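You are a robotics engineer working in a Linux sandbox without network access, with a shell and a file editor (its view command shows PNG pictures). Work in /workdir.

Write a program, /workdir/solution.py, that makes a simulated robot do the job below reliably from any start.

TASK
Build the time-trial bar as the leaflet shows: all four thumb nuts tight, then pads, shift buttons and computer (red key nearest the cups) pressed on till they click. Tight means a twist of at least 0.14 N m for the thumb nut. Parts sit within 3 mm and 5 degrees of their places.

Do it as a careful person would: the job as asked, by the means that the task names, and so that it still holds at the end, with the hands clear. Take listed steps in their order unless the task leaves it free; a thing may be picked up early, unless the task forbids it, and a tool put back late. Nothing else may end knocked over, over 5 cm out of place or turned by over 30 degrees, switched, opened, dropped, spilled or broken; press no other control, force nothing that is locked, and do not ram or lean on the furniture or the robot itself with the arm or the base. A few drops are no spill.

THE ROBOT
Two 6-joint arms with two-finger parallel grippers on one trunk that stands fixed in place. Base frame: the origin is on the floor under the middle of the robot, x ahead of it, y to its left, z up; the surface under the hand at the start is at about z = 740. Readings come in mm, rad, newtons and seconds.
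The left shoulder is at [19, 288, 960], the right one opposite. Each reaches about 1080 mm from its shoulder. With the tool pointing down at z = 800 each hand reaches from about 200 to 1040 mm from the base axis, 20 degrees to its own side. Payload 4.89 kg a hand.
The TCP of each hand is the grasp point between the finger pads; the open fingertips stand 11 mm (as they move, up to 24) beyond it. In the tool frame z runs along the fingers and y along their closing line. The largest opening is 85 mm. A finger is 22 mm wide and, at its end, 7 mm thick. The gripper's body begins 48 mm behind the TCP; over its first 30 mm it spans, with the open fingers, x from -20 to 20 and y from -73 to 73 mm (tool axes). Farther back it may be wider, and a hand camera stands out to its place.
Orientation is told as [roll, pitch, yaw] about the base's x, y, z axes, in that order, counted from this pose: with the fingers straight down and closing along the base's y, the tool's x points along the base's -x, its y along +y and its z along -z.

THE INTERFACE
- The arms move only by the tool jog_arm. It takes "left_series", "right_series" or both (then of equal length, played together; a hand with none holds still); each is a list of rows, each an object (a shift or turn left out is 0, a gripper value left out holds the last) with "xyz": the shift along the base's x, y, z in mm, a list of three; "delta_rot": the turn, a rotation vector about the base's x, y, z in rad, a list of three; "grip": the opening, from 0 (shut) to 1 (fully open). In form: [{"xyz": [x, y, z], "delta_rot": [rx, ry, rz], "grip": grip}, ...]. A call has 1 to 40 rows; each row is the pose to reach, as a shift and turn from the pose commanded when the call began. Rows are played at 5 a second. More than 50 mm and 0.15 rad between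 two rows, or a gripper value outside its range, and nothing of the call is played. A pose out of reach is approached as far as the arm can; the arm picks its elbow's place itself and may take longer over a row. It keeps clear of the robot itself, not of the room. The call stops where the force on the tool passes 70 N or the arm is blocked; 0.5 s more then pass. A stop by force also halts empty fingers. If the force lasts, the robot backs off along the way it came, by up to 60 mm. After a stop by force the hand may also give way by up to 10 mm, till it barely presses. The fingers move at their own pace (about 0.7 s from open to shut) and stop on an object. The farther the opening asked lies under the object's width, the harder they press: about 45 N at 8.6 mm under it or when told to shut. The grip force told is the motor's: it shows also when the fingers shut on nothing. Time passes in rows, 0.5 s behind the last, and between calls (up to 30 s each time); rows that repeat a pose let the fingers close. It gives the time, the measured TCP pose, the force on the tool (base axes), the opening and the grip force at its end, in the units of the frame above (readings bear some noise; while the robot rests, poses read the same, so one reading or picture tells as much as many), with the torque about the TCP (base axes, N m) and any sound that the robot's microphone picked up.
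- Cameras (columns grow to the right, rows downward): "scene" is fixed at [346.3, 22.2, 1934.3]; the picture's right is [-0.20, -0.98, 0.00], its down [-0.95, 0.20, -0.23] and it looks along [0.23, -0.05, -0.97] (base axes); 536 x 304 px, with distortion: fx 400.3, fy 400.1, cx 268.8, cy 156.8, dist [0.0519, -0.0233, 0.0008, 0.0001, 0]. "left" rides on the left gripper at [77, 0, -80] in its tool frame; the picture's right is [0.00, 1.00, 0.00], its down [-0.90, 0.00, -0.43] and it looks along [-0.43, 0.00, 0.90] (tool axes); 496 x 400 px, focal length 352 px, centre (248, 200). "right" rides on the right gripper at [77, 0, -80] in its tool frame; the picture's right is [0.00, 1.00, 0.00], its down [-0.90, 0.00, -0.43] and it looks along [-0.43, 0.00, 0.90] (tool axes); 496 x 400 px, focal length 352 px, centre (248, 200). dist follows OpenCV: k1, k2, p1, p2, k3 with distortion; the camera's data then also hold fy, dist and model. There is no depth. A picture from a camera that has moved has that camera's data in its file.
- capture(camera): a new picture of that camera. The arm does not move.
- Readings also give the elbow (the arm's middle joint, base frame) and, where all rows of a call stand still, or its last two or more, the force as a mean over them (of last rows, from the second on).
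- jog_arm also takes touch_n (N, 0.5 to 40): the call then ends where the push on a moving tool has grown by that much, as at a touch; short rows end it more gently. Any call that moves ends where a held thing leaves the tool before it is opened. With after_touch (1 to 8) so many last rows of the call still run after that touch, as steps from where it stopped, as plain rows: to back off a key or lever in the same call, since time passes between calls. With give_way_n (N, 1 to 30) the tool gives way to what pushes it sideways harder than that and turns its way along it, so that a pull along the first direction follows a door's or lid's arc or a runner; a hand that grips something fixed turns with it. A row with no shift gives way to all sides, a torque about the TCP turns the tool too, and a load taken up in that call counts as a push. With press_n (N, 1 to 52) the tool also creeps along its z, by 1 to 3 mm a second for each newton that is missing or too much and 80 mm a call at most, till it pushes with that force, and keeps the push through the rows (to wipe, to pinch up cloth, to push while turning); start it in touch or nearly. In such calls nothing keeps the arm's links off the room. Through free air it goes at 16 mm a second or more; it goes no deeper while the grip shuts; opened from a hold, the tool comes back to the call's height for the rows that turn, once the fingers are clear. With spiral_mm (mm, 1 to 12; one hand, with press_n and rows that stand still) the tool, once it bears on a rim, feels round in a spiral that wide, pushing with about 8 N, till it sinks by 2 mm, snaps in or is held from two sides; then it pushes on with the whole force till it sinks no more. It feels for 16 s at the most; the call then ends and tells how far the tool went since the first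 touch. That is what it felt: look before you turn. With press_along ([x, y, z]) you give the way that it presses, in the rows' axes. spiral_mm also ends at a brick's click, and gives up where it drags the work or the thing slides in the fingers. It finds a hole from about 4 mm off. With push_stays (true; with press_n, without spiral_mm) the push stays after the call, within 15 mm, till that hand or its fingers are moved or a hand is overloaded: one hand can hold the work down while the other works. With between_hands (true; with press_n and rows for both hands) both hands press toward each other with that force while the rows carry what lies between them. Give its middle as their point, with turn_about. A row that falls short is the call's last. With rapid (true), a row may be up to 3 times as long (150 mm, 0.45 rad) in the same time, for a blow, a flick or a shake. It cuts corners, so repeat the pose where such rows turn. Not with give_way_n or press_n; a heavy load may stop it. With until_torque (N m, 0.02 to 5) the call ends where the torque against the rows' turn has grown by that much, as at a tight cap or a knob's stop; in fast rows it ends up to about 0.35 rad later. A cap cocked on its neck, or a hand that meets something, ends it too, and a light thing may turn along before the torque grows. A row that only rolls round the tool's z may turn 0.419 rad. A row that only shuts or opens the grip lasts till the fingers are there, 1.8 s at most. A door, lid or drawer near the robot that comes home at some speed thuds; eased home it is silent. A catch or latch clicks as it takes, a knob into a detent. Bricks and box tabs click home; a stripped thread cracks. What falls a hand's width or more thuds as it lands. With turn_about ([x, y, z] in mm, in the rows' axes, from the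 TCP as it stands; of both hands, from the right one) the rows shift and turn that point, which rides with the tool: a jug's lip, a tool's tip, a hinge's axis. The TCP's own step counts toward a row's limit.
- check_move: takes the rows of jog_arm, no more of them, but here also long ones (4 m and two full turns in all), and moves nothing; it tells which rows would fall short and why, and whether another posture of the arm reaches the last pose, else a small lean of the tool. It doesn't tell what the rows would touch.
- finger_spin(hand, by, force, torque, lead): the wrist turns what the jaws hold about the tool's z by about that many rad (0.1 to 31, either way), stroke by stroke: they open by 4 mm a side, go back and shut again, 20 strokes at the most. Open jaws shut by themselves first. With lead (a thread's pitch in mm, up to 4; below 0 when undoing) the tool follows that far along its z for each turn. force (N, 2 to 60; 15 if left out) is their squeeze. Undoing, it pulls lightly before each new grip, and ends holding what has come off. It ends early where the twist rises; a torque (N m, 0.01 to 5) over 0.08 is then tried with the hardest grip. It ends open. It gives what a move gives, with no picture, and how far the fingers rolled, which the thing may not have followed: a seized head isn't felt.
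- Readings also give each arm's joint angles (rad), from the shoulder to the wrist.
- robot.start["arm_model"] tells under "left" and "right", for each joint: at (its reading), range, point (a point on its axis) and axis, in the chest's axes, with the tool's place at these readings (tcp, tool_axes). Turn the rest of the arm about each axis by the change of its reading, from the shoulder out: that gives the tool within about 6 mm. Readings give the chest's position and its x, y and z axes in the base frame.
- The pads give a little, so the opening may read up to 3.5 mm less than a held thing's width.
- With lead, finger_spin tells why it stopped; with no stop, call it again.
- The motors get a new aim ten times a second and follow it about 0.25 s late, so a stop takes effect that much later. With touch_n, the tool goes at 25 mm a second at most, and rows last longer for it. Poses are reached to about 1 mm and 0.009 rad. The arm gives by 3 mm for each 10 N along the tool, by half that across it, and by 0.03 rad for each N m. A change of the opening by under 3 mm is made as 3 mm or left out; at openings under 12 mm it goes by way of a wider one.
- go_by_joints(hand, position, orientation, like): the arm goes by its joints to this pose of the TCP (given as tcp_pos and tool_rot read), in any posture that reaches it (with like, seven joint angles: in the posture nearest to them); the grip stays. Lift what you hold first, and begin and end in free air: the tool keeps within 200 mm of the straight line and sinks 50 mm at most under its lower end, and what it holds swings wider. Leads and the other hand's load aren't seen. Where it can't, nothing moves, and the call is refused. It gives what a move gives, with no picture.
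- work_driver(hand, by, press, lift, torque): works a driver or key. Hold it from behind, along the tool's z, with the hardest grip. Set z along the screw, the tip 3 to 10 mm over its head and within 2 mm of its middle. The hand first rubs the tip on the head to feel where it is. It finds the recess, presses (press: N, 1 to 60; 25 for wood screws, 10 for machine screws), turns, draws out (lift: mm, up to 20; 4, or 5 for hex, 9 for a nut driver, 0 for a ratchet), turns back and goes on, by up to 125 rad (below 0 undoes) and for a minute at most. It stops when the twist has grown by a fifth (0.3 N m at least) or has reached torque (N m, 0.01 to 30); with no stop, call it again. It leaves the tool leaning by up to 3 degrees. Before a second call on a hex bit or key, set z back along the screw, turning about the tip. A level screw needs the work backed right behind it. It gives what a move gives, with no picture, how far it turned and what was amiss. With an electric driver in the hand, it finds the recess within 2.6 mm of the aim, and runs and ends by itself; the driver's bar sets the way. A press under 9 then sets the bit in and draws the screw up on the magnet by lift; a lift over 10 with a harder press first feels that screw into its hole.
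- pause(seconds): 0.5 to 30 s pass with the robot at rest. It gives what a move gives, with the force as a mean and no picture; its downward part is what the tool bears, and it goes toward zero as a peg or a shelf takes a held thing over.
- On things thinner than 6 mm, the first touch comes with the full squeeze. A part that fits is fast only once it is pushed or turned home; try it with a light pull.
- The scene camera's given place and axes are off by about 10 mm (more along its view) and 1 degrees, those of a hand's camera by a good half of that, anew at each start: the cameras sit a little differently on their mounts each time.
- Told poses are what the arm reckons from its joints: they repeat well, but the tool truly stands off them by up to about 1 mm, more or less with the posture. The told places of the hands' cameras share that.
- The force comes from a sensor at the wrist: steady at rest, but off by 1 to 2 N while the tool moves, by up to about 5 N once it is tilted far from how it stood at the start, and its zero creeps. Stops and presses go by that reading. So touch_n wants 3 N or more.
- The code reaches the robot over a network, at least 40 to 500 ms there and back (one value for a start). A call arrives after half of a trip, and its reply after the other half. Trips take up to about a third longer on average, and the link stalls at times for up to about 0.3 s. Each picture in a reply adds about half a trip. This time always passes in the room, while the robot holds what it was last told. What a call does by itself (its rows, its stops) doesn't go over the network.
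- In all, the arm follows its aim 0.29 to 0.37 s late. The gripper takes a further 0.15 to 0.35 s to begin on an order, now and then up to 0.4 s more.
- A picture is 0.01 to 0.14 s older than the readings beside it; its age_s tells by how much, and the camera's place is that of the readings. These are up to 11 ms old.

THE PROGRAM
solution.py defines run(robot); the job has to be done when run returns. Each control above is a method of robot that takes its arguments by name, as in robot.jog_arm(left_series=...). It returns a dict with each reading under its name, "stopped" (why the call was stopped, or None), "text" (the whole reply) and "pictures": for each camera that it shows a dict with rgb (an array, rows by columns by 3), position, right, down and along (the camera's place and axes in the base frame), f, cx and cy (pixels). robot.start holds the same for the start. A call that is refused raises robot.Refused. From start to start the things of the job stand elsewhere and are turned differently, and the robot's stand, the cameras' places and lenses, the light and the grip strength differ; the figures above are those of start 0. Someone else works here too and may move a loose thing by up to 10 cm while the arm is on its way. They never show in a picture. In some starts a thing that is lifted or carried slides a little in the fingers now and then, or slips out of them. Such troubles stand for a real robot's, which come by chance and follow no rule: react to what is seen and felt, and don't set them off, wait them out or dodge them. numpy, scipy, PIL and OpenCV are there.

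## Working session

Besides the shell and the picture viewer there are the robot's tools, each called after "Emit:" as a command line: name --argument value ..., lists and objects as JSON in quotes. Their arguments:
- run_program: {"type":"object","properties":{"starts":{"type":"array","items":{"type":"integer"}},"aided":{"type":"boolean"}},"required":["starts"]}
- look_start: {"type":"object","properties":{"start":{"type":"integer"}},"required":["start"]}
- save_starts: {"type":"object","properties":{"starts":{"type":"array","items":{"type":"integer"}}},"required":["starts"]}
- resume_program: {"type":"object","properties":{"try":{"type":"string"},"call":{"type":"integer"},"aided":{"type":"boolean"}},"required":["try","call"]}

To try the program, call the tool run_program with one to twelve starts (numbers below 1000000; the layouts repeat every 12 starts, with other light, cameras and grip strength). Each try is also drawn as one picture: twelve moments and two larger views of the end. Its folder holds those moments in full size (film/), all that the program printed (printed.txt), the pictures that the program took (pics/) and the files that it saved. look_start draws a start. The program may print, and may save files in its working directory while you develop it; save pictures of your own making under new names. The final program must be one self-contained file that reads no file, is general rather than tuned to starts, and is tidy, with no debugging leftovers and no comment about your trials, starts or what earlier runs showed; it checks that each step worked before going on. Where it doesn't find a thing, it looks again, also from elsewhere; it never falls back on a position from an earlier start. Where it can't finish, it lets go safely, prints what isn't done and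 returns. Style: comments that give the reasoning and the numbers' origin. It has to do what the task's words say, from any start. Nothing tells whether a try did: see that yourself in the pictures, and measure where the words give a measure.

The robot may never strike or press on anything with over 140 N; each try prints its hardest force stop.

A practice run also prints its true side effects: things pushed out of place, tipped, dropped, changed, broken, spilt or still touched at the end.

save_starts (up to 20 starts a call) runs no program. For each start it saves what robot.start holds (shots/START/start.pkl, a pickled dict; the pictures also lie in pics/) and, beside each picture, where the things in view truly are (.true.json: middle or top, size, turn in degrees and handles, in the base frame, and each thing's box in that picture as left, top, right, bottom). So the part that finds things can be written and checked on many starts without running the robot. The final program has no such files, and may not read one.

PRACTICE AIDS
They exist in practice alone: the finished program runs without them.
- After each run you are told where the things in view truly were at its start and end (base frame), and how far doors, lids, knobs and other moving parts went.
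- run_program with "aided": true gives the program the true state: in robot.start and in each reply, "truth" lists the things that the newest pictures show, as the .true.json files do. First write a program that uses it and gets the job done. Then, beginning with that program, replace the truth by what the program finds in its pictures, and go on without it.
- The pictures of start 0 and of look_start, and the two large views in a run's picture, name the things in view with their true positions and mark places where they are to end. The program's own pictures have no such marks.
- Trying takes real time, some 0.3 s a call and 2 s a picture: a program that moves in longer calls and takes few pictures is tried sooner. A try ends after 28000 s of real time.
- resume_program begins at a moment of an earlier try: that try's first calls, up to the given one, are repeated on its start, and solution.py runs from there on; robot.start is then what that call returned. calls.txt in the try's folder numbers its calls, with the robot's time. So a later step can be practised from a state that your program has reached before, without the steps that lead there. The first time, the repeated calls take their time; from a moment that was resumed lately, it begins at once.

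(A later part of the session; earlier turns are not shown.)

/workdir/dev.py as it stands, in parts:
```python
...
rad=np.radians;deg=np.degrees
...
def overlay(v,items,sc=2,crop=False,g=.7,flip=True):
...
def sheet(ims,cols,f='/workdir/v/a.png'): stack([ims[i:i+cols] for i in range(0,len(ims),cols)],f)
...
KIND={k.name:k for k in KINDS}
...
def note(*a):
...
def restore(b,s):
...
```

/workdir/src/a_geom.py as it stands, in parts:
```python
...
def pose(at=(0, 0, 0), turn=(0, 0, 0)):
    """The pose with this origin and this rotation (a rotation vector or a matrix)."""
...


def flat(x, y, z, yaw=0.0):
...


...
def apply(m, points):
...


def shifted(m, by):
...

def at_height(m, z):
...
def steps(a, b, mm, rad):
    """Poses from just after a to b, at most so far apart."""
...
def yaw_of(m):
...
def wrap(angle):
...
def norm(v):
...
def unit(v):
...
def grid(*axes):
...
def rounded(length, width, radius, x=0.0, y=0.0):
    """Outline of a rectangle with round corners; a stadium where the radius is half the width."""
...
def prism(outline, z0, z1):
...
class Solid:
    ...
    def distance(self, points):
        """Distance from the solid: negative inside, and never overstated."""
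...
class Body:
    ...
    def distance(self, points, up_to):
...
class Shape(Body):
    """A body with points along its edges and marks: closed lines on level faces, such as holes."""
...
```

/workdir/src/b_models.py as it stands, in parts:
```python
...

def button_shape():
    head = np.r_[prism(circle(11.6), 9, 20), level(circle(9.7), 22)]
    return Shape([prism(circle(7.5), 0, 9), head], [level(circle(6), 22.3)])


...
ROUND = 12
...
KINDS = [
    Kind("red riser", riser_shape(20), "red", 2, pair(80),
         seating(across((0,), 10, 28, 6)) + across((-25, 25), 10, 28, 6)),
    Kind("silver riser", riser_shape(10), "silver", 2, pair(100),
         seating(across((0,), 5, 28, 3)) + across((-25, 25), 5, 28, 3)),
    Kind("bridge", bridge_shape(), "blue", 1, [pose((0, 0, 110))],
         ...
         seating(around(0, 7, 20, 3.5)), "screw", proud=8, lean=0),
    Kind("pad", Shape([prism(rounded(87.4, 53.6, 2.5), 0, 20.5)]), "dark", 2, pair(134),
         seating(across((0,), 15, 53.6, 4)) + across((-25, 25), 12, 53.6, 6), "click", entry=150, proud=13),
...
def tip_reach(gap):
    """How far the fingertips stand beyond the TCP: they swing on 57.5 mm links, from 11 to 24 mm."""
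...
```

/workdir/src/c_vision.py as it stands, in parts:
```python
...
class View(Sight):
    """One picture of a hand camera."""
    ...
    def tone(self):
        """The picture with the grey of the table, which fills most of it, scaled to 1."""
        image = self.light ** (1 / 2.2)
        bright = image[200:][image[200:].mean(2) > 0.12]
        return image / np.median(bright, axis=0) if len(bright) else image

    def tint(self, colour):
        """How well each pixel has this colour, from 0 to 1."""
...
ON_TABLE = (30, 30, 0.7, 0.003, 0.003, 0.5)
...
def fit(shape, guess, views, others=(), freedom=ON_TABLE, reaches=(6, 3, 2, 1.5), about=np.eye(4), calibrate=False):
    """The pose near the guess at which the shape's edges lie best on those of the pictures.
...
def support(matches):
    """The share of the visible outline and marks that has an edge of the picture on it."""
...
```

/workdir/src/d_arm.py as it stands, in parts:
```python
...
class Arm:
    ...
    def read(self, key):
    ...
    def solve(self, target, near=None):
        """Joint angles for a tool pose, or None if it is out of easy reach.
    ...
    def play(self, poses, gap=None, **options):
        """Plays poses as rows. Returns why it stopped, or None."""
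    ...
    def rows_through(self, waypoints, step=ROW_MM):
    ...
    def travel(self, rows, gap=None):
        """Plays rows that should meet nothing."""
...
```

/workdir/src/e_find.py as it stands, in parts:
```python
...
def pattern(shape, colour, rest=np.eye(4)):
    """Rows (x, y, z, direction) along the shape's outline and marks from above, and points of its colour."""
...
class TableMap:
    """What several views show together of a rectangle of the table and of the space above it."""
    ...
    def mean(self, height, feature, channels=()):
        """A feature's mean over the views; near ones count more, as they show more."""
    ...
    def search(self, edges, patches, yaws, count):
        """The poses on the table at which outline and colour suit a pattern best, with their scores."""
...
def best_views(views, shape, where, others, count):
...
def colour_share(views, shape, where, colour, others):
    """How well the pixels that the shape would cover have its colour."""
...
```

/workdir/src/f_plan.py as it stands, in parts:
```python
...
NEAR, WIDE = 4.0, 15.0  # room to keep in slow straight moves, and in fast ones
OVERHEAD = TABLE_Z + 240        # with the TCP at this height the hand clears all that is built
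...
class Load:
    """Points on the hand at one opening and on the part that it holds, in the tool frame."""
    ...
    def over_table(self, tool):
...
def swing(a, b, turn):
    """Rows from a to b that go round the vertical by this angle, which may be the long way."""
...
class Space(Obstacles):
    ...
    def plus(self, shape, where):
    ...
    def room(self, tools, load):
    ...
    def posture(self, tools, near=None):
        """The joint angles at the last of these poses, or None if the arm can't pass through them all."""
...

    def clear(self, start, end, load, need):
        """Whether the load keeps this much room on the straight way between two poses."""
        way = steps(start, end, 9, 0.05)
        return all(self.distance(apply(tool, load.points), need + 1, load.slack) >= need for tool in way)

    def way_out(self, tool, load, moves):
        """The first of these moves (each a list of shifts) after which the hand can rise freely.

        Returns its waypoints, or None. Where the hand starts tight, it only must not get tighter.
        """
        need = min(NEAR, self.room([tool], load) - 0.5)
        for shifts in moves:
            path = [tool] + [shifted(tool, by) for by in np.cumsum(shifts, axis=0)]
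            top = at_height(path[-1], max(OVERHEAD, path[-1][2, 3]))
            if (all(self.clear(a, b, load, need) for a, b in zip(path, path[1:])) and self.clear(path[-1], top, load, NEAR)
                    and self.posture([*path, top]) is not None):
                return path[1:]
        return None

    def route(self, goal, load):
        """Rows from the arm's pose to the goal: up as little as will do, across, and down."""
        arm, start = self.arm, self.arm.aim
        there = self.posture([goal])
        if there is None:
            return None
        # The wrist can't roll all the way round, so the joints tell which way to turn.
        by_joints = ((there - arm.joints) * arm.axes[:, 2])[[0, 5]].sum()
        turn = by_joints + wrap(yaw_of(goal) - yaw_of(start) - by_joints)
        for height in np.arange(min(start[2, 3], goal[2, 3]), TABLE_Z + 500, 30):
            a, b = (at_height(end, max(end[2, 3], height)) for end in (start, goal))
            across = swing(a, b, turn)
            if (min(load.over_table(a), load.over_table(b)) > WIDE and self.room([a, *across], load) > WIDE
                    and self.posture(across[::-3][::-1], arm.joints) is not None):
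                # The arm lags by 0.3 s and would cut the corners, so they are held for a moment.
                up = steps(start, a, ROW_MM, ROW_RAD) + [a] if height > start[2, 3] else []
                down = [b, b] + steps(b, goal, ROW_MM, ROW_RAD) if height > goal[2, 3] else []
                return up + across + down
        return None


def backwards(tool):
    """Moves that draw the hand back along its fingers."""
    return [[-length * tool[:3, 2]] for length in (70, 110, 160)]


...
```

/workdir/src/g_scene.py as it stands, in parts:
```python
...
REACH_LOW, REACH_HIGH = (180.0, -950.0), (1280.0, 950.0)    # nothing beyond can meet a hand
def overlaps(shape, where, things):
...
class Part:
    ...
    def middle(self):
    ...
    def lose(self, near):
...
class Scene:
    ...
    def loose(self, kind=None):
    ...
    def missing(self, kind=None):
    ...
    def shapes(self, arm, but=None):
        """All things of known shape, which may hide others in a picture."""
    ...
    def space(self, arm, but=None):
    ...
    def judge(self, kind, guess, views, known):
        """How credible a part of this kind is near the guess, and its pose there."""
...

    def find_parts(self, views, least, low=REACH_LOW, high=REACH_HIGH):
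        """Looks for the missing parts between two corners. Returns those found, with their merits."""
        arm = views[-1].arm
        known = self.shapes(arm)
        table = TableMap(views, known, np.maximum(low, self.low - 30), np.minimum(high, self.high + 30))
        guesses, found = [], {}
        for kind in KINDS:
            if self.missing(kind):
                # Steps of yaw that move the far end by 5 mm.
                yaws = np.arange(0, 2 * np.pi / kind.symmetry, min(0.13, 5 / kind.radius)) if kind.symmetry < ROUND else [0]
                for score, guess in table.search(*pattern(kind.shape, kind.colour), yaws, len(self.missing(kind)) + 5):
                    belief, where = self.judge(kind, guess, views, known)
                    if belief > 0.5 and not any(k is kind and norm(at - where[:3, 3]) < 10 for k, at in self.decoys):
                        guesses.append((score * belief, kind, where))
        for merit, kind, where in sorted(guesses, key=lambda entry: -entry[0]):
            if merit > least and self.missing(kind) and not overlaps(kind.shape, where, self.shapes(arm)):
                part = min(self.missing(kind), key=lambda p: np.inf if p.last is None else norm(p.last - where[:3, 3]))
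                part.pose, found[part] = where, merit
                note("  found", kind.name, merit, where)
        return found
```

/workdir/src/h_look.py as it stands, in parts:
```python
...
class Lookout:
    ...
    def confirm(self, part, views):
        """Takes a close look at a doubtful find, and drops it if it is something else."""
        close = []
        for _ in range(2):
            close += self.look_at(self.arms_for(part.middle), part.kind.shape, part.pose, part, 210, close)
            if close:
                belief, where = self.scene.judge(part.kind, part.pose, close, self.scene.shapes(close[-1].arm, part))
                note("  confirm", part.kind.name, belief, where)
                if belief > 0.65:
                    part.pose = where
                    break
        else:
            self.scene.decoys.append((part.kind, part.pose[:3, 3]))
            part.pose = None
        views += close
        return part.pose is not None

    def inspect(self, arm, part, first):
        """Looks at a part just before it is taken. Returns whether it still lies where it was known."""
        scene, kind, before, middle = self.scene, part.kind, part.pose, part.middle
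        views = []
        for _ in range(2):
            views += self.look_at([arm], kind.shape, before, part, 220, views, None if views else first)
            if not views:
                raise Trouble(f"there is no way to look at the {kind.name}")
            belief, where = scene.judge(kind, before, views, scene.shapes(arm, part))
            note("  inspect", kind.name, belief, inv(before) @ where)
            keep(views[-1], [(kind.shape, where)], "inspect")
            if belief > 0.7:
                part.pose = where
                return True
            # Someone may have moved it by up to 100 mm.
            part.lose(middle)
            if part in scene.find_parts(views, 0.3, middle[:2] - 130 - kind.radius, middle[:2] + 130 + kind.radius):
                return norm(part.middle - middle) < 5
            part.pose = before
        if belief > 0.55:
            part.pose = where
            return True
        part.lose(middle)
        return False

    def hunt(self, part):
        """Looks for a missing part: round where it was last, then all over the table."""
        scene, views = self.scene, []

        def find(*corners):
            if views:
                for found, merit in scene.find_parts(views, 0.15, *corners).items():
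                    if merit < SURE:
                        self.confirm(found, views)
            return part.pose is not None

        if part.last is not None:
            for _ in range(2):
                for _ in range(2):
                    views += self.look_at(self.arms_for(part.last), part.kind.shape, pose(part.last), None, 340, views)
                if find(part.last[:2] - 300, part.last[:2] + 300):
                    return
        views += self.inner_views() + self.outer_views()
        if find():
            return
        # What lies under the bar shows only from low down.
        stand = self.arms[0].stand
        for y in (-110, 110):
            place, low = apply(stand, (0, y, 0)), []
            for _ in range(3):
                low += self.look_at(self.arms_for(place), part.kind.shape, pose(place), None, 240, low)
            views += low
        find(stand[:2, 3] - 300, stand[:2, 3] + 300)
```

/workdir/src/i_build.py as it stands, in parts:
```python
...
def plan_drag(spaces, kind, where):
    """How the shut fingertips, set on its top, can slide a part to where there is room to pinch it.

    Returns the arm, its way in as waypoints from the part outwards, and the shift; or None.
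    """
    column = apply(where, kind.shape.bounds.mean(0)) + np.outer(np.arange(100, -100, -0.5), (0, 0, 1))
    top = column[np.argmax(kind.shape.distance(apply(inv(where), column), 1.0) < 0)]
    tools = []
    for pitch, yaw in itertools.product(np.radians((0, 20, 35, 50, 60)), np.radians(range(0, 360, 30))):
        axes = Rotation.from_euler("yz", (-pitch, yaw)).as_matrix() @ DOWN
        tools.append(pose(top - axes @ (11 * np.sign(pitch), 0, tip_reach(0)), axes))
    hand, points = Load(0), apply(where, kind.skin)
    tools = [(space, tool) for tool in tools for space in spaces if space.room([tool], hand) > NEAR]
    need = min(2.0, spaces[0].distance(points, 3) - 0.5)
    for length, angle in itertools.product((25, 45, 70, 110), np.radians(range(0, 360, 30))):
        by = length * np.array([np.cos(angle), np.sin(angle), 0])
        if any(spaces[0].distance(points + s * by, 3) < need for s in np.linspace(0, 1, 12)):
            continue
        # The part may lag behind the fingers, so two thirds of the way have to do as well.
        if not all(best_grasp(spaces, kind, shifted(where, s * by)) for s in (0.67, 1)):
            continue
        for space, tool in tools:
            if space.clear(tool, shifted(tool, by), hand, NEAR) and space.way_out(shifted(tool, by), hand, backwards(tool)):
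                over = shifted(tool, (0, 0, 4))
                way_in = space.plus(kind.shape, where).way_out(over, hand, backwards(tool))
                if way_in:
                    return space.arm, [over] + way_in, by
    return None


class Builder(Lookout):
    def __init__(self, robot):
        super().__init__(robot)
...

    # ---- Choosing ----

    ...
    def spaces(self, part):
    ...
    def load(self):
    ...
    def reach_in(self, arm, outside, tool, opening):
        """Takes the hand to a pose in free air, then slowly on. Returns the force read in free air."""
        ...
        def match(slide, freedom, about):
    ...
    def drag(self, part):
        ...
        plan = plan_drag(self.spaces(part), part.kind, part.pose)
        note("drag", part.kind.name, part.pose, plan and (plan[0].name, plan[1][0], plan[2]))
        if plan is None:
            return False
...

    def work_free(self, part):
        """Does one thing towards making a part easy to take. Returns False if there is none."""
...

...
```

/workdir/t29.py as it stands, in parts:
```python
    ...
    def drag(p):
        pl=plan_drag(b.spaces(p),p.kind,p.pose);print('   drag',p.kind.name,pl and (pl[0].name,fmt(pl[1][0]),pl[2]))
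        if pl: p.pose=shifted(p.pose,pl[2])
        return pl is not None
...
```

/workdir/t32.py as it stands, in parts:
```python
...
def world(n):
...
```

```bash
cd /workdir; python - <<'E'
s=open('src/i_build.py').read()
a=s.index('    tools = []\n    for pitch, yaw');b=s.index('    need = min(2.0')
s=s[:a]+'''    hand, points, tools = Load(0), apply(where, kind.skin), []
    for pitch, yaw in np.radians(grid((0, 20, -20, 35, -35, 45, -45, 52, -52, 60), range(0, 360, 15))):
        axes = Rotation.from_euler("yz", (-pitch, yaw)).as_matrix() @ DOWN
        tool = pose(top - axes @ (11 * np.sign(pitch), 0, tip_reach(0)), axes)
        if spaces[0].room([tool], hand) > NEAR and hand.over_table(tool) > 2:
            tools += [(space, tool) for space in spaces if space.posture([tool]) is not None]
'''+s[b:]
s=s.replace("        if any(spaces[0].distance(points + s * by, 3) < need","        if not tools or any(spaces[0].distance(points + s * by, 3) < need")
open('src/i_build.py','w').write(s)
E
(timeout 550 python t29.py 1 > o1.txt 2>&1 & timeout 550 python t29.py 7 8 > o2.txt 2>&1; wait); cat o1.txt o2.txt | cut -c1-260; ls runs/016_start9/pics | sed -n 1,200p | grep -n "" | sed -n '60,75p' | tr '\n' ' '
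```

```text
== 1
   drag thumb nut None
 -> aside bridge [-171.   24.]
   drag thumb nut None
   drag thumb nut None
 .   drag thumb nut None
   drag thumb nut None
 .   drag thumb nut None
   drag thumb nut None
 .   drag thumb nut None
   drag thumb nut None
 .   drag thumb nut None
   drag thumb nut None
 .   drag thumb nut None
   drag thumb nut None
 .   drag thumb nut None
   drag thumb nut None
 .   drag thumb nut None
   drag thumb nut None
 .   drag thumb nut None
   drag thumb nut None
 .   drag thumb nut None
   drag thumb nut None
 .   drag thumb nut None
   drag thumb nut None
 .   drag thumb nut None
   drag thumb nut None
   take thumb nut [-84. -59.] right [0, 0, 7] tilt 24 room 7.6 1 -> aside thumb nut [-148.  -73.]
   drag thumb nut None
   drag thumb nut None
 .   drag thumb nut None
   drag thumb nut None
Trying again: no hand can get at the thumb nut.
   drag thumb nut None
   drag thumb nut None
Trying again: no hand can get at the thumb nut.
   drag thumb nut None
   drag thumb nut None
Trying again: no hand can get at the thumb nut.
   drag thumb nut None
   drag thumb nut None
Trying again: no hand can get at the thumb nut.
   drag thumb nut None
   drag thumb nut None
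Trying again: no hand can get at the thumb nut.
   drag thumb nut None
   drag thumb nut None
Trying again: no hand can get at the thumb nut.
   drag thumb nut None
   drag thumb nut None
Trying again: no hand can get at the thumb nut.
   drag thumb nut None
   drag thumb nut None
Trying again: no hand can get at the thumb nut.
   drag thumb nut None
   drag thumb nut None
Trying again: no hand can get at the thumb nut.
   drag thumb nut None
   drag thumb nut None
Trying again: no hand can get at the thumb nut.
FAIL the thumb nut could not be mounted
   t 449
== 7
   drag silver riser ('left', '[853.85 561.38 780.98] [-180.   20. -120.]', array([-95.26, -55.  ,   0.  ]))
 . . . . .   take shift button [ 55. 112.] left [0, 0, 15] tilt 12 room 4.2 1 -> aside shift button [-57. 274.]
   take extension [ 50. 258.] left [172.0, 0.0, 70.0] tilt 0 room 7.6 1 -> aside extension [ 61. 274.]
 .   take extension [  10. -218.] right [172.0, 0.0, 70.0] tilt 0 room 7.6 3 -> aside extension [   1. -266.]
 . . . . .   take thumb nut [-16. 209.] left [0, 0, 7] tilt 24 room 6.0 1 -> aside thumb nut [  3. 274.]
 .   take thumb nut [-51. 101.] left [0, 0, 7] tilt 24 room 3.6 1 -> aside thumb nut [-147.   94.]
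 . . . .   take shift button [ 316. -259.] right [0, 0, 15] tilt 24 room 7.5 1 . .   t 43
== 8
   drag red riser ('right', '[ 666.51 -228.9   788.51] [180.   0. -90.]', array([25.,  0.,  0.]))
 .   take red riser [  92. -144.] right [0.0, 0.0, 10.0] tilt 12 room 7.4 3 . . . .   take extension [  11. -262.] right [38.0, 0.0, 6.0] tilt 12 room 2.8 1 .   take extension [-80. 548.] left [172.0, 0.0, 70.0] tilt 24 room 7.6 1 -> aside extension [-27. 487.
 . . . . . .   take thumb nut [-41. 106.] left [0, 0, 7] tilt 36 room 2.3 1 -> aside thumb nut [-147.   95.]
 . . . . . .   t 16
60:077_left.png 61:079_left.json 62:079_left.png 63:082_left.json 64:082_left.png 65:084_left.json 66:084_left.png 67:088_right.json 68:088_right.png 69:091_right.json 70:091_right.png 71:095_left.json 72:095_left.png 73:109_right.json 74:109_right.png 75:122_right.json 
```

```bash
cd /workdir; cat > t34.py <<'E'
from t32 import *
b=world(1);sc=b.scene;S=b.arms[0].stand
p=min(sc.loose(KIND['thumb nut']),key=lambda p:norm(p.middle[:2]-S[:2,3]-(37,-85)));print(fmt(inv(S)@p.pose))
for q in sc.loose(KIND['bridge']): q.pose=None
sp=b.spaces(p);top=p.pose[:3,3]+(0,0,12);hand=Load(0)
for sgn,y0 in ((1,180),(-1,0)):
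  for pitch in (35,40,45,50,55,60):
    row=[]
    for yaw in range(-20,21,5):
        axes=Rotation.from_euler("yz",(-rad(sgn*pitch),rad(y0+yaw))).as_matrix()@DOWN;t=pose(top-axes@(11*sgn,0,tip_reach(0)),axes)
        row.append(f"{sp[0].room([t],hand):5.1f}/{hand.over_table(t):3.0f}"+''.join('y' if s.posture([t]) is not None else ('-' if s.arm.solve(t) is None else 'c') for s in sp))
    print(sgn*pitch,*row)
E
python t34.py
```

```text
[ 37.87 -88.52  -0.88] [0.06 0.07 3.73]
35   1.8/ 11y-   3.3/ 11y-   1.0/ 11y-  -1.3/ 11y-  -3.2/ 11--  -5.9/ 11--  -6.4/ 11--  -8.1/ 11--  -8.0/ 11--
40   0.7/ 11y-   3.8/ 11y-   5.2/ 11y-   2.8/ 11--   0.5/ 11--  -1.8/ 11--  -4.2/ 11--  -6.1/ 11--  -6.2/ 11--
45  -1.0/ 11y-   2.5/ 11y-   6.6/ 11y-   6.9/ 11--   4.4/ 11--   1.9/ 11--  -0.5/ 11--  -2.8/ 11--  -5.3/ 11--
50  -0.8/ 11y-   2.7/ 11y-   6.8/ 11y-   9.4/ 11--   8.6/ 11--   5.9/ 11--   3.2/ 11--   0.6/ 11--  -1.4/ 11--
55  -0.9/  5y-   2.7/  5y-   6.8/  5--   9.4/  5--   9.0/  5--   8.6/  5--   7.1/  5--   4.3/  5--   1.4/  5--
60  -1.1/ -6y-   0.0/ -6--  -4.3/ -6--  -6.7/ -6--  -7.2/ -6--  -7.1/ -6--  -5.2/ -6--  -1.4/ -6--   4.3/ -6--
-35   1.8/ 11y-   3.3/ 11y-   1.0/ 11y-  -1.3/ 11y-  -3.2/ 11y-  -5.9/ 11y-  -6.4/ 11y-  -8.1/ 11y-  -9.1/ 11y-
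-40   0.7/ 11y-   3.8/ 11y-   5.2/ 11y-   2.8/ 11y-   0.5/ 11y-  -1.8/ 11y-  -4.2/ 11y-  -6.1/ 11y-  -6.2/ 11y-
-45  -1.0/ 11y-   2.5/ 11y-   6.6/ 11y-   6.9/ 11y-   4.4/ 11y-   1.9/ 11y-  -0.5/ 11y-  -2.8/ 11y-  -5.3/ 11y-
-50  -0.8/ 11y-   2.7/ 11y-   6.8/ 11y-   9.4/ 11y-   8.6/ 11y-   5.9/ 11--   3.2/ 11--   0.6/ 11--  -1.4/ 11--
-55  -0.9/ 11y-   2.7/ 11y-   6.8/ 11--   9.4/ 11--   9.0/ 11--   8.6/ 11--   7.1/ 11--   4.3/ 11--   1.4/ 11--
-60  -1.1/ 11y-   0.0/ 11--  -4.3/ 11--  -6.7/ 11--  -7.2/ 11--  -7.1/ 11--  -5.2/ 11--  -1.4/ 11--   4.3/ 11--
```

```bash
cd /workdir; python - <<'E'
s=open('src/f_plan.py').read()
a=s.index('    def clear(');b=s.index('def backwards(')
s=s[:a]+'''    def clear(self, start, end, load, need):
        """Whether the load keeps this much room on the straight way between two poses."""
        way = steps(start, end, 9, 0.05)
        return all(self.distance(apply(tool, load.points), need + 1, load.slack) >= need for tool in way)

    def rise(self, tool, load, height):
        """The pose at this height that the hand can rise to, or None.

        At the edge of its reach the arm has to straighten the fingers or draw in as it rises.
        """
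        if height <= tool[2, 3]:
            return tool
        top = at_height(tool, height)
        inward = 0.5 * (height - tool[2, 3]) * unit((self.arm.pivots[0] - tool[:3, 3]) * [1, 1, 0])
        for end in (top, upright(top), shifted(top, inward)):
            way = steps(tool, end, 80, 0.3)
            if self.posture([tool, *way]) is not None:
                need = min(NEAR, self.room([tool], load) - 0.5)
                return end if self.clear(tool, end, load, need) and min(map(load.over_table, way)) > 0 else None
        return None

    def way_out(self, tool, load, moves):
        """The first of these moves (each a list of shifts) after which the hand can rise freely.

        Returns its waypoints, or None. Where the hand starts tight, it only must not get tighter.
        """
        need = min(NEAR, self.room([tool], load) - 0.5)
        for shifts in moves:
            path = [tool] + [shifted(tool, by) for by in np.cumsum(shifts, axis=0)]
            if (all(self.clear(a, b, load, need) for a, b in zip(path, path[1:])) and self.room(path[-1:], load) > NEAR
                    and self.posture(path) is not None and self.rise(path[-1], load, OVERHEAD) is not None):
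                return path[1:]
        return None

    def route(self, goal, load):
        """Rows from the arm's pose to the goal: up as little as will do, across, and down."""
        arm, start = self.arm, self.arm.aim
        there = self.posture([goal])
        if there is None:
            return None
        # The wrist can't roll all the way round, so the joints tell which way to turn.
        by_joints = ((there - arm.joints) * arm.axes[:, 2])[[0, 5]].sum()
        for height in [min(start[2, 3], goal[2, 3]), *np.arange(OVERHEAD - 180, OVERHEAD + 270, 30)]:
            a, b = (self.rise(end, load, height) for end in (start, goal))
            if a is None or b is None or min(load.over_table(a), load.over_table(b)) < WIDE:
                continue
            across = swing(a, b, by_joints + wrap(yaw_of(b) - yaw_of(a) - by_joints))
            if self.room([a, *across], load) > WIDE and self.posture(across[::-3][::-1], arm.joints) is not None:
                # The arm lags by 0.3 s and would cut the corners, so they are held for a moment.
                up = steps(start, a, ROW_MM, ROW_RAD) + [a] if a is not start else []
                down = [b, b] + steps(b, goal, ROW_MM, ROW_RAD) if b is not goal else []
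                return up + across + down
        return None


def upright(tool):
    """The pose with the fingers turned straight down by the shortest way."""
    lean = np.arccos(np.clip(-tool[2, 2], -1, 1)) * unit(np.cross(tool[:3, 2], (0, 0, -1)))
    return pose(tool[:3, 3], Rotation.from_rotvec(lean).as_matrix() @ tool[:3, :3])


'''+s[b:]
s=s.replace("for length in (70, 110, 160)]","for length in (70, 110, 160, 40, 25)]")
open('src/f_plan.py','w').write(s)
s=open('src/i_build.py').read()
s=s.replace('''    Returns the arm, its way in as waypoints from the part outwards, and the shift; or None.
''','''    Returns the arm, its poses outside and just over the part, the shift and the way out; or None.
''')
a=s.index("            if space.clear(tool, shifted(tool, by), hand, NEAR)");b=s.index("class Builder")
s=s[:a]+'''            over = shifted(tool, (0, 0, 4))
            way_in = space.clear(tool, shifted(tool, by), hand, 3) and space.way_out(over, hand, backwards(tool))
            way_out = way_in and space.way_out(shifted(over, by), hand, [[(0, 0, 25)], *backwards(tool)])
            if way_out:
                return space.arm, way_in[-1], over, by, (way_out[-1] - shifted(over, by))[:3, 3]
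    return None


'''+s[b:]
s=s.replace("if spaces[0].room([tool], hand) > NEAR and hand.over_table(tool) > 2:","if spaces[0].room([tool], hand) > 3 and hand.over_table(tool) > 2:")
s=s.replace("over = shifted(tool, (0, 0, 4))\n","over = shifted(tool, (0, 0, 3))\n")
s=s.replace("range(0, 360, 15))):","range(0, 360, 10))):")
a=s.index("        note(\"drag\"");b=s.index("    def work_free(")
s=s[:a]+'''        note("drag", part.kind.name, part.pose, plan and (plan[0].name, plan[2], plan[3]))
        if plan is None:
            return False
        (arm, outside, over, by, back), before = plan, part.pose
        if self.inspect(arm, part, outside):
            outside, over = (shifted(tool, (part.pose - before)[:3, 3]) for tool in (outside, over))
            free = self.reach_in(arm, outside, over, 0)
            arm.play([shifted(over, (0, 0, -z)) for z in range(1, 8)], touch_n=4)
            arm.play([arm.aim] * 4 + arm.rows_through([shifted(arm.aim, by)], 3), press_n=8, press_along=[0, 0, -1])
            note("  dragged", inv(shifted(over, by)) @ arm.tool, arm.read("force") - free, arm.reading["stopped"])
            part.pose = shifted(part.pose, by)
            arm.travel(arm.rows_through([shifted(over, by), shifted(over, by + back)], 6))
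        return True

'''+s[b:]
open('src/i_build.py','w').write(s)
s=open('t29.py').read().replace("fmt(pl[1][0]),pl[2]))","fmt(pl[2]),pl[3],pl[4]))").replace("shifted(p.pose,pl[2])","shifted(p.pose,pl[3])")
open('t29.py','w').write(s)
E
(timeout 250 python t29.py 1 0 > o1.txt 2>&1 & timeout 250 python t29.py 7 10 > o2.txt 2>&1; wait); cat o1.txt o2.txt | cut -c1-200 | head -40
```

```text
== 1
   drag thumb nut ('right', '[ 697.45 -125.82  779.23] [180. -45. 180.]', array([ 21.65, -12.5 ,   0.  ]), array([ 0.,  0., 25.]))
 . . . . . .   take thumb nut [  60. -101.] right [0, 0, 7] tilt 24 room 4.8 1 -> aside thumb nut [  92. -283.]
 . . . . . .   take thumb nut [-84. -59.] right [0, 0, 7] tilt 24 room 7.6 1 -> aside thumb nut [-148.  -73.]
 . . . . . .   t 15
== 0
 . . . . .   take extension [121. 160.] left [172.0, 0.0, 70.0] tilt 0 room 7.6 3 -> aside extension [ 47. 271.]
 .   take extension [ -20. -198.] right [172.0, 0.0, 70.0] tilt 0 room 7.6 3 -> aside extension [ 183. -347.]
 . .   take cup [-55. 521.] left [0.0, 39.0, 15.0] tilt 28 room 5.3 1 -> aside cup [-57. 435.]
 . . . .   take thumb nut [-68. -34.] right [0, 0, 7] tilt 36 room 4.0 1 -> aside thumb nut [-147.  -45.]
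 . . . . . .   t 18
== 7
   drag silver riser ('left', '[854.14 561.18 779.98] [-180.   20. -130.]', array([-21.65, -12.5 ,   0.  ]), array([ 0.,  0., 25.]))
 . . .   take silver riser [181. 481.] left [-25.0, 0.0, 5.0] tilt 24 room 7.6 1 -> aside silver riser [ 93. 424.]
 . .   take shift button [ 55. 112.] left [0, 0, 15] tilt 12 room 4.2 1 -> aside shift button [-57. 274.]
   take extension [ 50. 258.] left [172.0, 0.0, 70.0] tilt 0 room 7.6 1 -> aside extension [ 61. 274.]
 .   take extension [  10. -218.] right [172.0, 0.0, 70.0] tilt 0 room 7.6 3 -> aside extension [   1. -266.]
 . . . . .   take thumb nut [-16. 209.] left [0, 0, 7] tilt 24 room 6.0 1 -> aside thumb nut [  3. 274.]
 .   take thumb nut [-51. 101.] left [0, 0, 7] tilt 24 room 3.6 1 -> aside thumb nut [-147.   94.]
 . . . . . .   t 25
== 10
   drag thumb nut ('right', '[ 503.49 -166.68  780.21] [180.  45. 180.]', array([-25.,   0.,   0.]), array([ 0.,  0., 25.]))
 . . . . .   take extension [-44. 204.] left [38.0, 0.0, 6.0] tilt 0 room 7.6 3 .   take extension [  33. -207.] right [172.0, 0.0, 70.0] tilt 0 room 7.6 3 -> aside extension [  79. -250.]
 . . . . . -> aside thumb nut [ 65. 397.]
 .   take thumb nut [-62. -80.] right [0, 0, 7] tilt 24 room 3.5 1 -> aside thumb nut [-145.  -83.]
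 . . . . . .   t 18
```

```bash
cd /workdir; python - <<'E'
s=open('src/i_build.py').read()
s=s.replace("way_in = space.clear(tool, shifted(tool, by), hand, 3) and space.way_out(over, hand, backwards(tool))","way_in = (space.clear(tool, shifted(tool, by), hand, 3) and space.plus(kind.shape, where).room([over], hand) > 1\n                      and space.way_out(over, hand, backwards(tool)))")
open('src/i_build.py','w').write(s)
E
cat >> sv.py <<'E'
def runview(run,name,arm,gap=85):
    d=json.load(open(f'/workdir/runs/{run}/pics/{name}.json'));d['rgb']=cv2.imread(f'/workdir/runs/{run}/pics/{name}.png')[:,:,::-1].copy()
    arm.reading=dict(arm.reading);arm.reading[arm.name+'_finger_gap']=gap
    return View(d,arm)
def runworld(run,cp):
    s=pickle.load(open(f'/workdir/runs/{run}/cp{cp}.pkl','rb'));n=int(run.split('start')[1])%12
    class R: start=pickle.load(open(f'/workdir/shots/{n}/start.pkl','rb'))
    R.start['arm_model']=s['model'];R.start.update(s['chest']);R.start['pictures']=dict(zip(('left','right'),s['lens']))
    b=Builder(R);restore(b,s);return b
def picmap(run):
    "call number -> picture name"
    calls=[int(l.split()[0]) for l in open(f'/workdir/runs/{run}/calls.txt') if 'capture' in l]
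    names=sorted({os.path.basename(f)[:-5] for f in glob.glob(f'/workdir/runs/{run}/pics/*.json') if not os.path.basename(f).startswith('000')},key=lambda x:int(x.split('_')[0]))
    return dict(zip(calls,names))
E
cat > t35.py <<'E'
from sv import *
run='016_start9';b=runworld(run,71);pm=picmap(run);print(len(pm),pm.get(64),pm.get(66));k=KIND['pad'];ims=[]
for c in (64,66):
    arm=b.arms[pm[c].endswith('right')];v=runview(run,pm[c],arm);T=flat(656.6,124,740,rad(170));kn=b.scene.shapes(arm)
    w,m=fit(k.shape,T,[v],kn,ON_TABLE,(8,5,3,2));print(support(m),colour_share([v],k.shape,w,k.colour,kn))
    ims+=[overlay(v,[(k.shape,w)],1.3),cv2.cvtColor(cv2.resize((v.tint('dark')*255).astype(np.uint8),None,fx=1.3,fy=1.3)[::-1,::-1],cv2.COLOR_GRAY2BGR)]
sheet(ims,2)
E
python t35.py
```

```text
81 082_left 084_left
0.6248001627961937 0.7178295174470315
0.7665501247572178 0.6741202262695879
```

View /workdir/v/a.png

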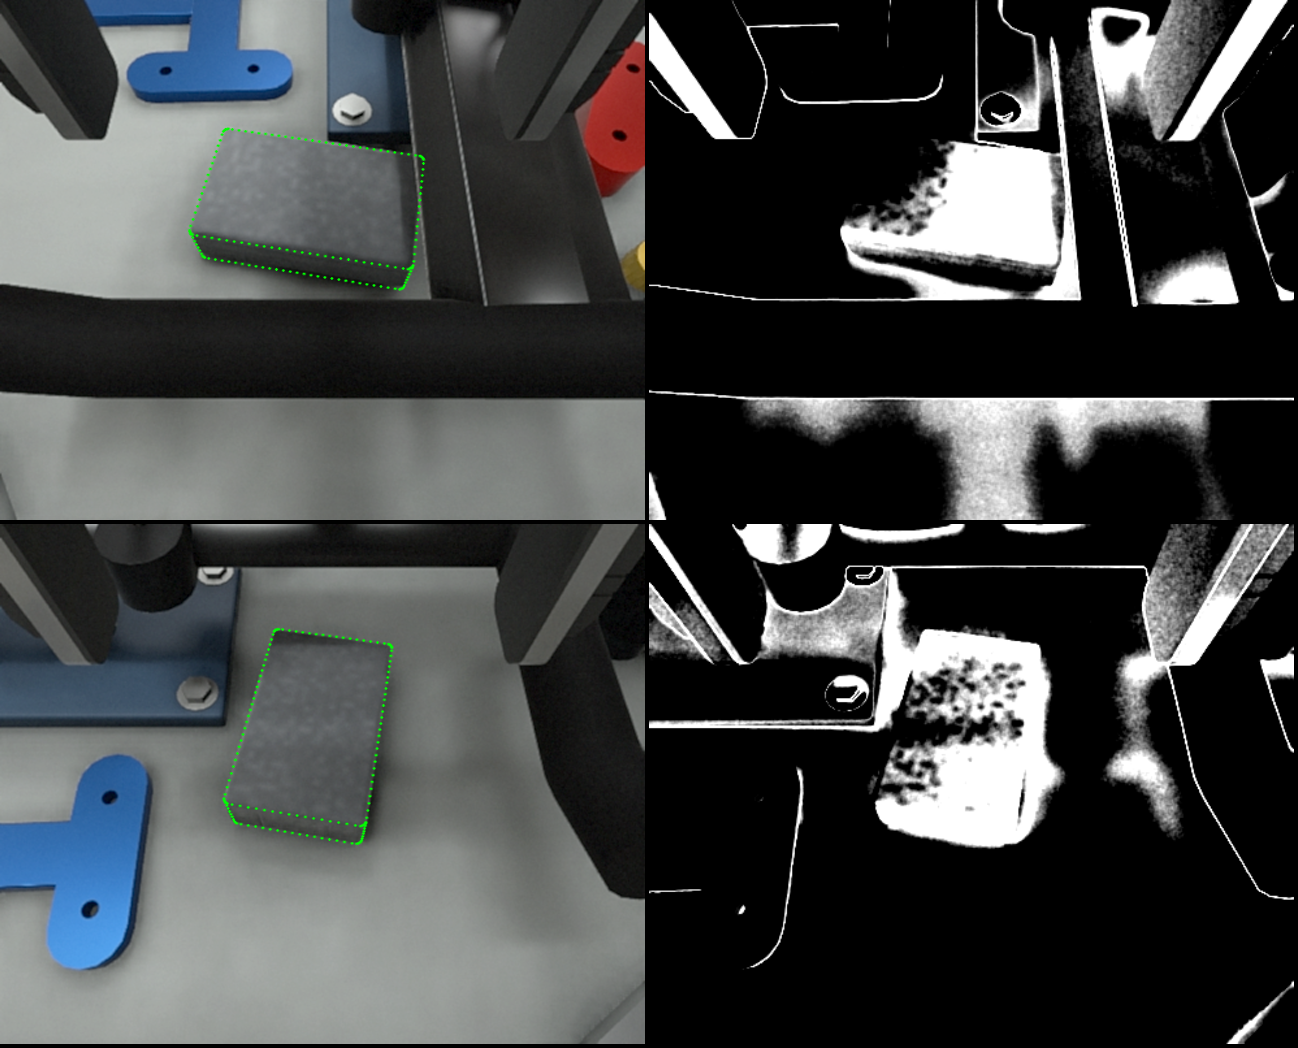

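```bash
cd /workdir; python - <<'E'
s=open('src/c_vision.py').read()
s=s.replace('''        bright = image[200:][image[200:].mean(2) > 0.12]
        return image / np.median(bright, axis=0) if len(bright) else image
''','''        pixels = image[160::2, ::2].reshape(-1, 3)      # below the fingers
        value = pixels.mean(1)
        return image / np.maximum(np.median(pixels[value >= 0.6 * np.percentile(value, 80)], axis=0), 0.05)
''')
open('src/c_vision.py','w').write(s)
E
cat > t35.py <<'E'
from sv import *
run='016_start9';b=runworld(run,71);pm=picmap(run);k=KIND['pad']
V=[runview(run,pm[c],b.arms[pm[c].endswith('right')]) for c in (64,66)];kn=b.scene.shapes(b.arms[0])
V2=[runview(run,pm[c],b.arms[pm[c].endswith('right')]) for c in pm if c<62]
pads=[flat(656.6,124,740,rad(170)),flat(710.2,-356,740,rad(20.2))];kn=[t for t in kn if t[0] is not k.shape]
print([colour_share([v],k.shape,pads[0],k.colour,kn) for v in V])
for L,W,H,c,r in ((87.4,53.6,20.5,0,2.5),(87,53.6,20,0,2.5),(86.5,53,20,0,2.5),(88,54,21,1,2.5),(88,54,21,1.5,3),(88,54,21,2,3),(88,54,20.5,1.5,3),(88,54,20,1.5,3),(88,54,22,2,3),(88,54,21,3,4)):
    sh=Shape([np.r_[prism(rounded(L,W,r),c,H-c),prism(rounded(L-2*c,W-2*c,r),0,H)]])
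    o=[]
    for vs,T in (([V[0]],pads[0]),([V[1]],pads[0]),(V,pads[0]),(best_views(V2,sh,pads[0],kn,4),pads[0]),(best_views(V2,sh,pads[1],kn,4),pads[1])):
        w,m=fit(sh,T,vs,kn,ON_TABLE,(8,5,3,2));o.append(f'{support(m):.2f} {w[2,3]-740:5.2f}')
    print(L,W,H,c,r,*o,sep=' | ')
E
python t35.py
```

```text
[np.float64(0.9181641626816529), np.float64(0.7764267587568611)]
87.4 | 53.6 | 20.5 | 0 | 2.5 | 0.62 -0.78 | 0.77 -0.82 | 0.65 -0.70 | 0.68  0.48 | 0.96 -0.24
87 | 53.6 | 20 | 0 | 2.5 | 0.61  0.01 | 0.75  0.04 | 0.65 -0.07 | 0.72  0.77 | 0.98 -0.13
86.5 | 53 | 20 | 0 | 2.5 | 0.60  0.28 | 0.77  1.08 | 0.65  0.24 | 0.78  0.60 | 0.98 -0.41
88 | 54 | 21 | 1 | 2.5 | 0.64 -1.32 | 0.76 -0.66 | 0.63 -0.51 | 0.74 -0.06 | 0.99 -0.79
88 | 54 | 21 | 1.5 | 3 | 0.62 -0.44 | 0.76 -0.00 | 0.67 -0.14 | 0.79  0.16 | 0.99 -0.63
88 | 54 | 21 | 2 | 3 | 0.55  0.46 | 0.76  0.65 | 0.68  0.34 | 0.81  0.22 | 0.99 -0.39
88 | 54 | 20.5 | 1.5 | 3 | 0.63 -0.09 | 0.76  0.54 | 0.70  0.34 | 0.81  0.50 | 0.99 -0.33
88 | 54 | 20 | 1.5 | 3 | 0.64  0.28 | 0.76  1.06 | 0.70  0.81 | 0.81  0.82 | 0.99 -0.08
88 | 54 | 22 | 2 | 3 | 0.51  0.15 | 0.76 -0.41 | 0.67 -0.65 | 0.80 -0.15 | 0.99 -0.89
88 | 54 | 21 | 3 | 4 | 0.55  3.59 | 0.76  2.14 | 0.63  1.38 | 0.80  1.27 | 0.99  0.04
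```

```bash
cd /workdir; python - <<'E'
s=open('src/b_models.py').read()
s=s.replace('''Shape([prism(rounded(87.4, 53.6, 2.5), 0, 20.5)])''','pad_shape()')
s=s.replace('''def button_shape():''','''def pad_shape():
    return Shape([np.r_[prism(rounded(88, 54, 3), 1.5, 19), prism(rounded(85, 51, 3), 0, 20.5)]])


def button_shape():''')
open('src/b_models.py','w').write(s)
s=open('src/h_look.py').read()
s=s.replace("if belief > 0.65:","if belief > 0.55:")
a=s.index("            if belief > 0.7:");b=s.index("    def hunt(")
s=s[:a]+'''            if belief < 0.85:
                # Someone may have moved it by up to 100 mm, and half its outline may still match.
                part.lose(middle)
                scene.find_parts(views, 0.2, middle[:2] - 130 - kind.radius, middle[:2] + 130 + kind.radius, part)
                if part.pose is not None:
                    rival = scene.judge(kind, part.pose, views, scene.shapes(arm, part))
                    if rival[0] > max(belief + 0.08, 0.6):
                        belief, where = rival
                        note("  MOVED", kind.name, belief, inv(before) @ where)
            if belief > (0.7 if len(views) == 1 else 0.5):
                part.pose = where
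                return norm(part.middle - middle) < 8
            part.pose = before
        part.lose(middle)
        return False

'''+s[b:]
open('src/h_look.py','w').write(s)
s=open('src/g_scene.py').read()
a=s.index("    def find_parts(")
s=s[:a]+'''    def find_parts(self, views, least, low=REACH_LOW, high=REACH_HIGH, only=None):
        """Looks for the missing parts, or for only one, between two corners. Returns the finds with their merits."""
        arm = views[-1].arm
        known = self.shapes(arm)
        table = TableMap(views, known, np.maximum(low, self.low - 30), np.minimum(high, self.high + 30))
        wanted, guesses, found = [only] if only else self.missing(), [], {}
        for kind in KINDS:
            count = sum(part.kind is kind for part in wanted)
            if count:
                # Steps of yaw that move the far end by 5 mm.
                yaws = np.arange(0, 2 * np.pi / kind.symmetry, min(0.13, 5 / kind.radius)) if kind.symmetry < ROUND else [0]
                for score, guess in table.search(*pattern(kind.shape, kind.colour), yaws, count + 5):
                    belief, where = self.judge(kind, guess, views, known)
                    if belief > 0.5 and not any(k is kind and norm(at - where[:3, 3]) < 10 for k, at in self.decoys):
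                        guesses.append((score * belief, kind, where))
        for merit, kind, where in sorted(guesses, key=lambda entry: -entry[0]):
            parts = [part for part in wanted if part.kind is kind and part.pose is None]
            if merit > least and parts and not overlaps(kind.shape, where, self.shapes(arm)):
                part = min(parts, key=lambda p: np.inf if p.last is None else norm(p.last - where[:3, 3]))
                part.pose, found[part] = where, merit
                note("  found", kind.name, merit, where)
        return found
'''
open('src/g_scene.py','w').write(s)
E
python -c "import dev"
```

```text
(no output)
```

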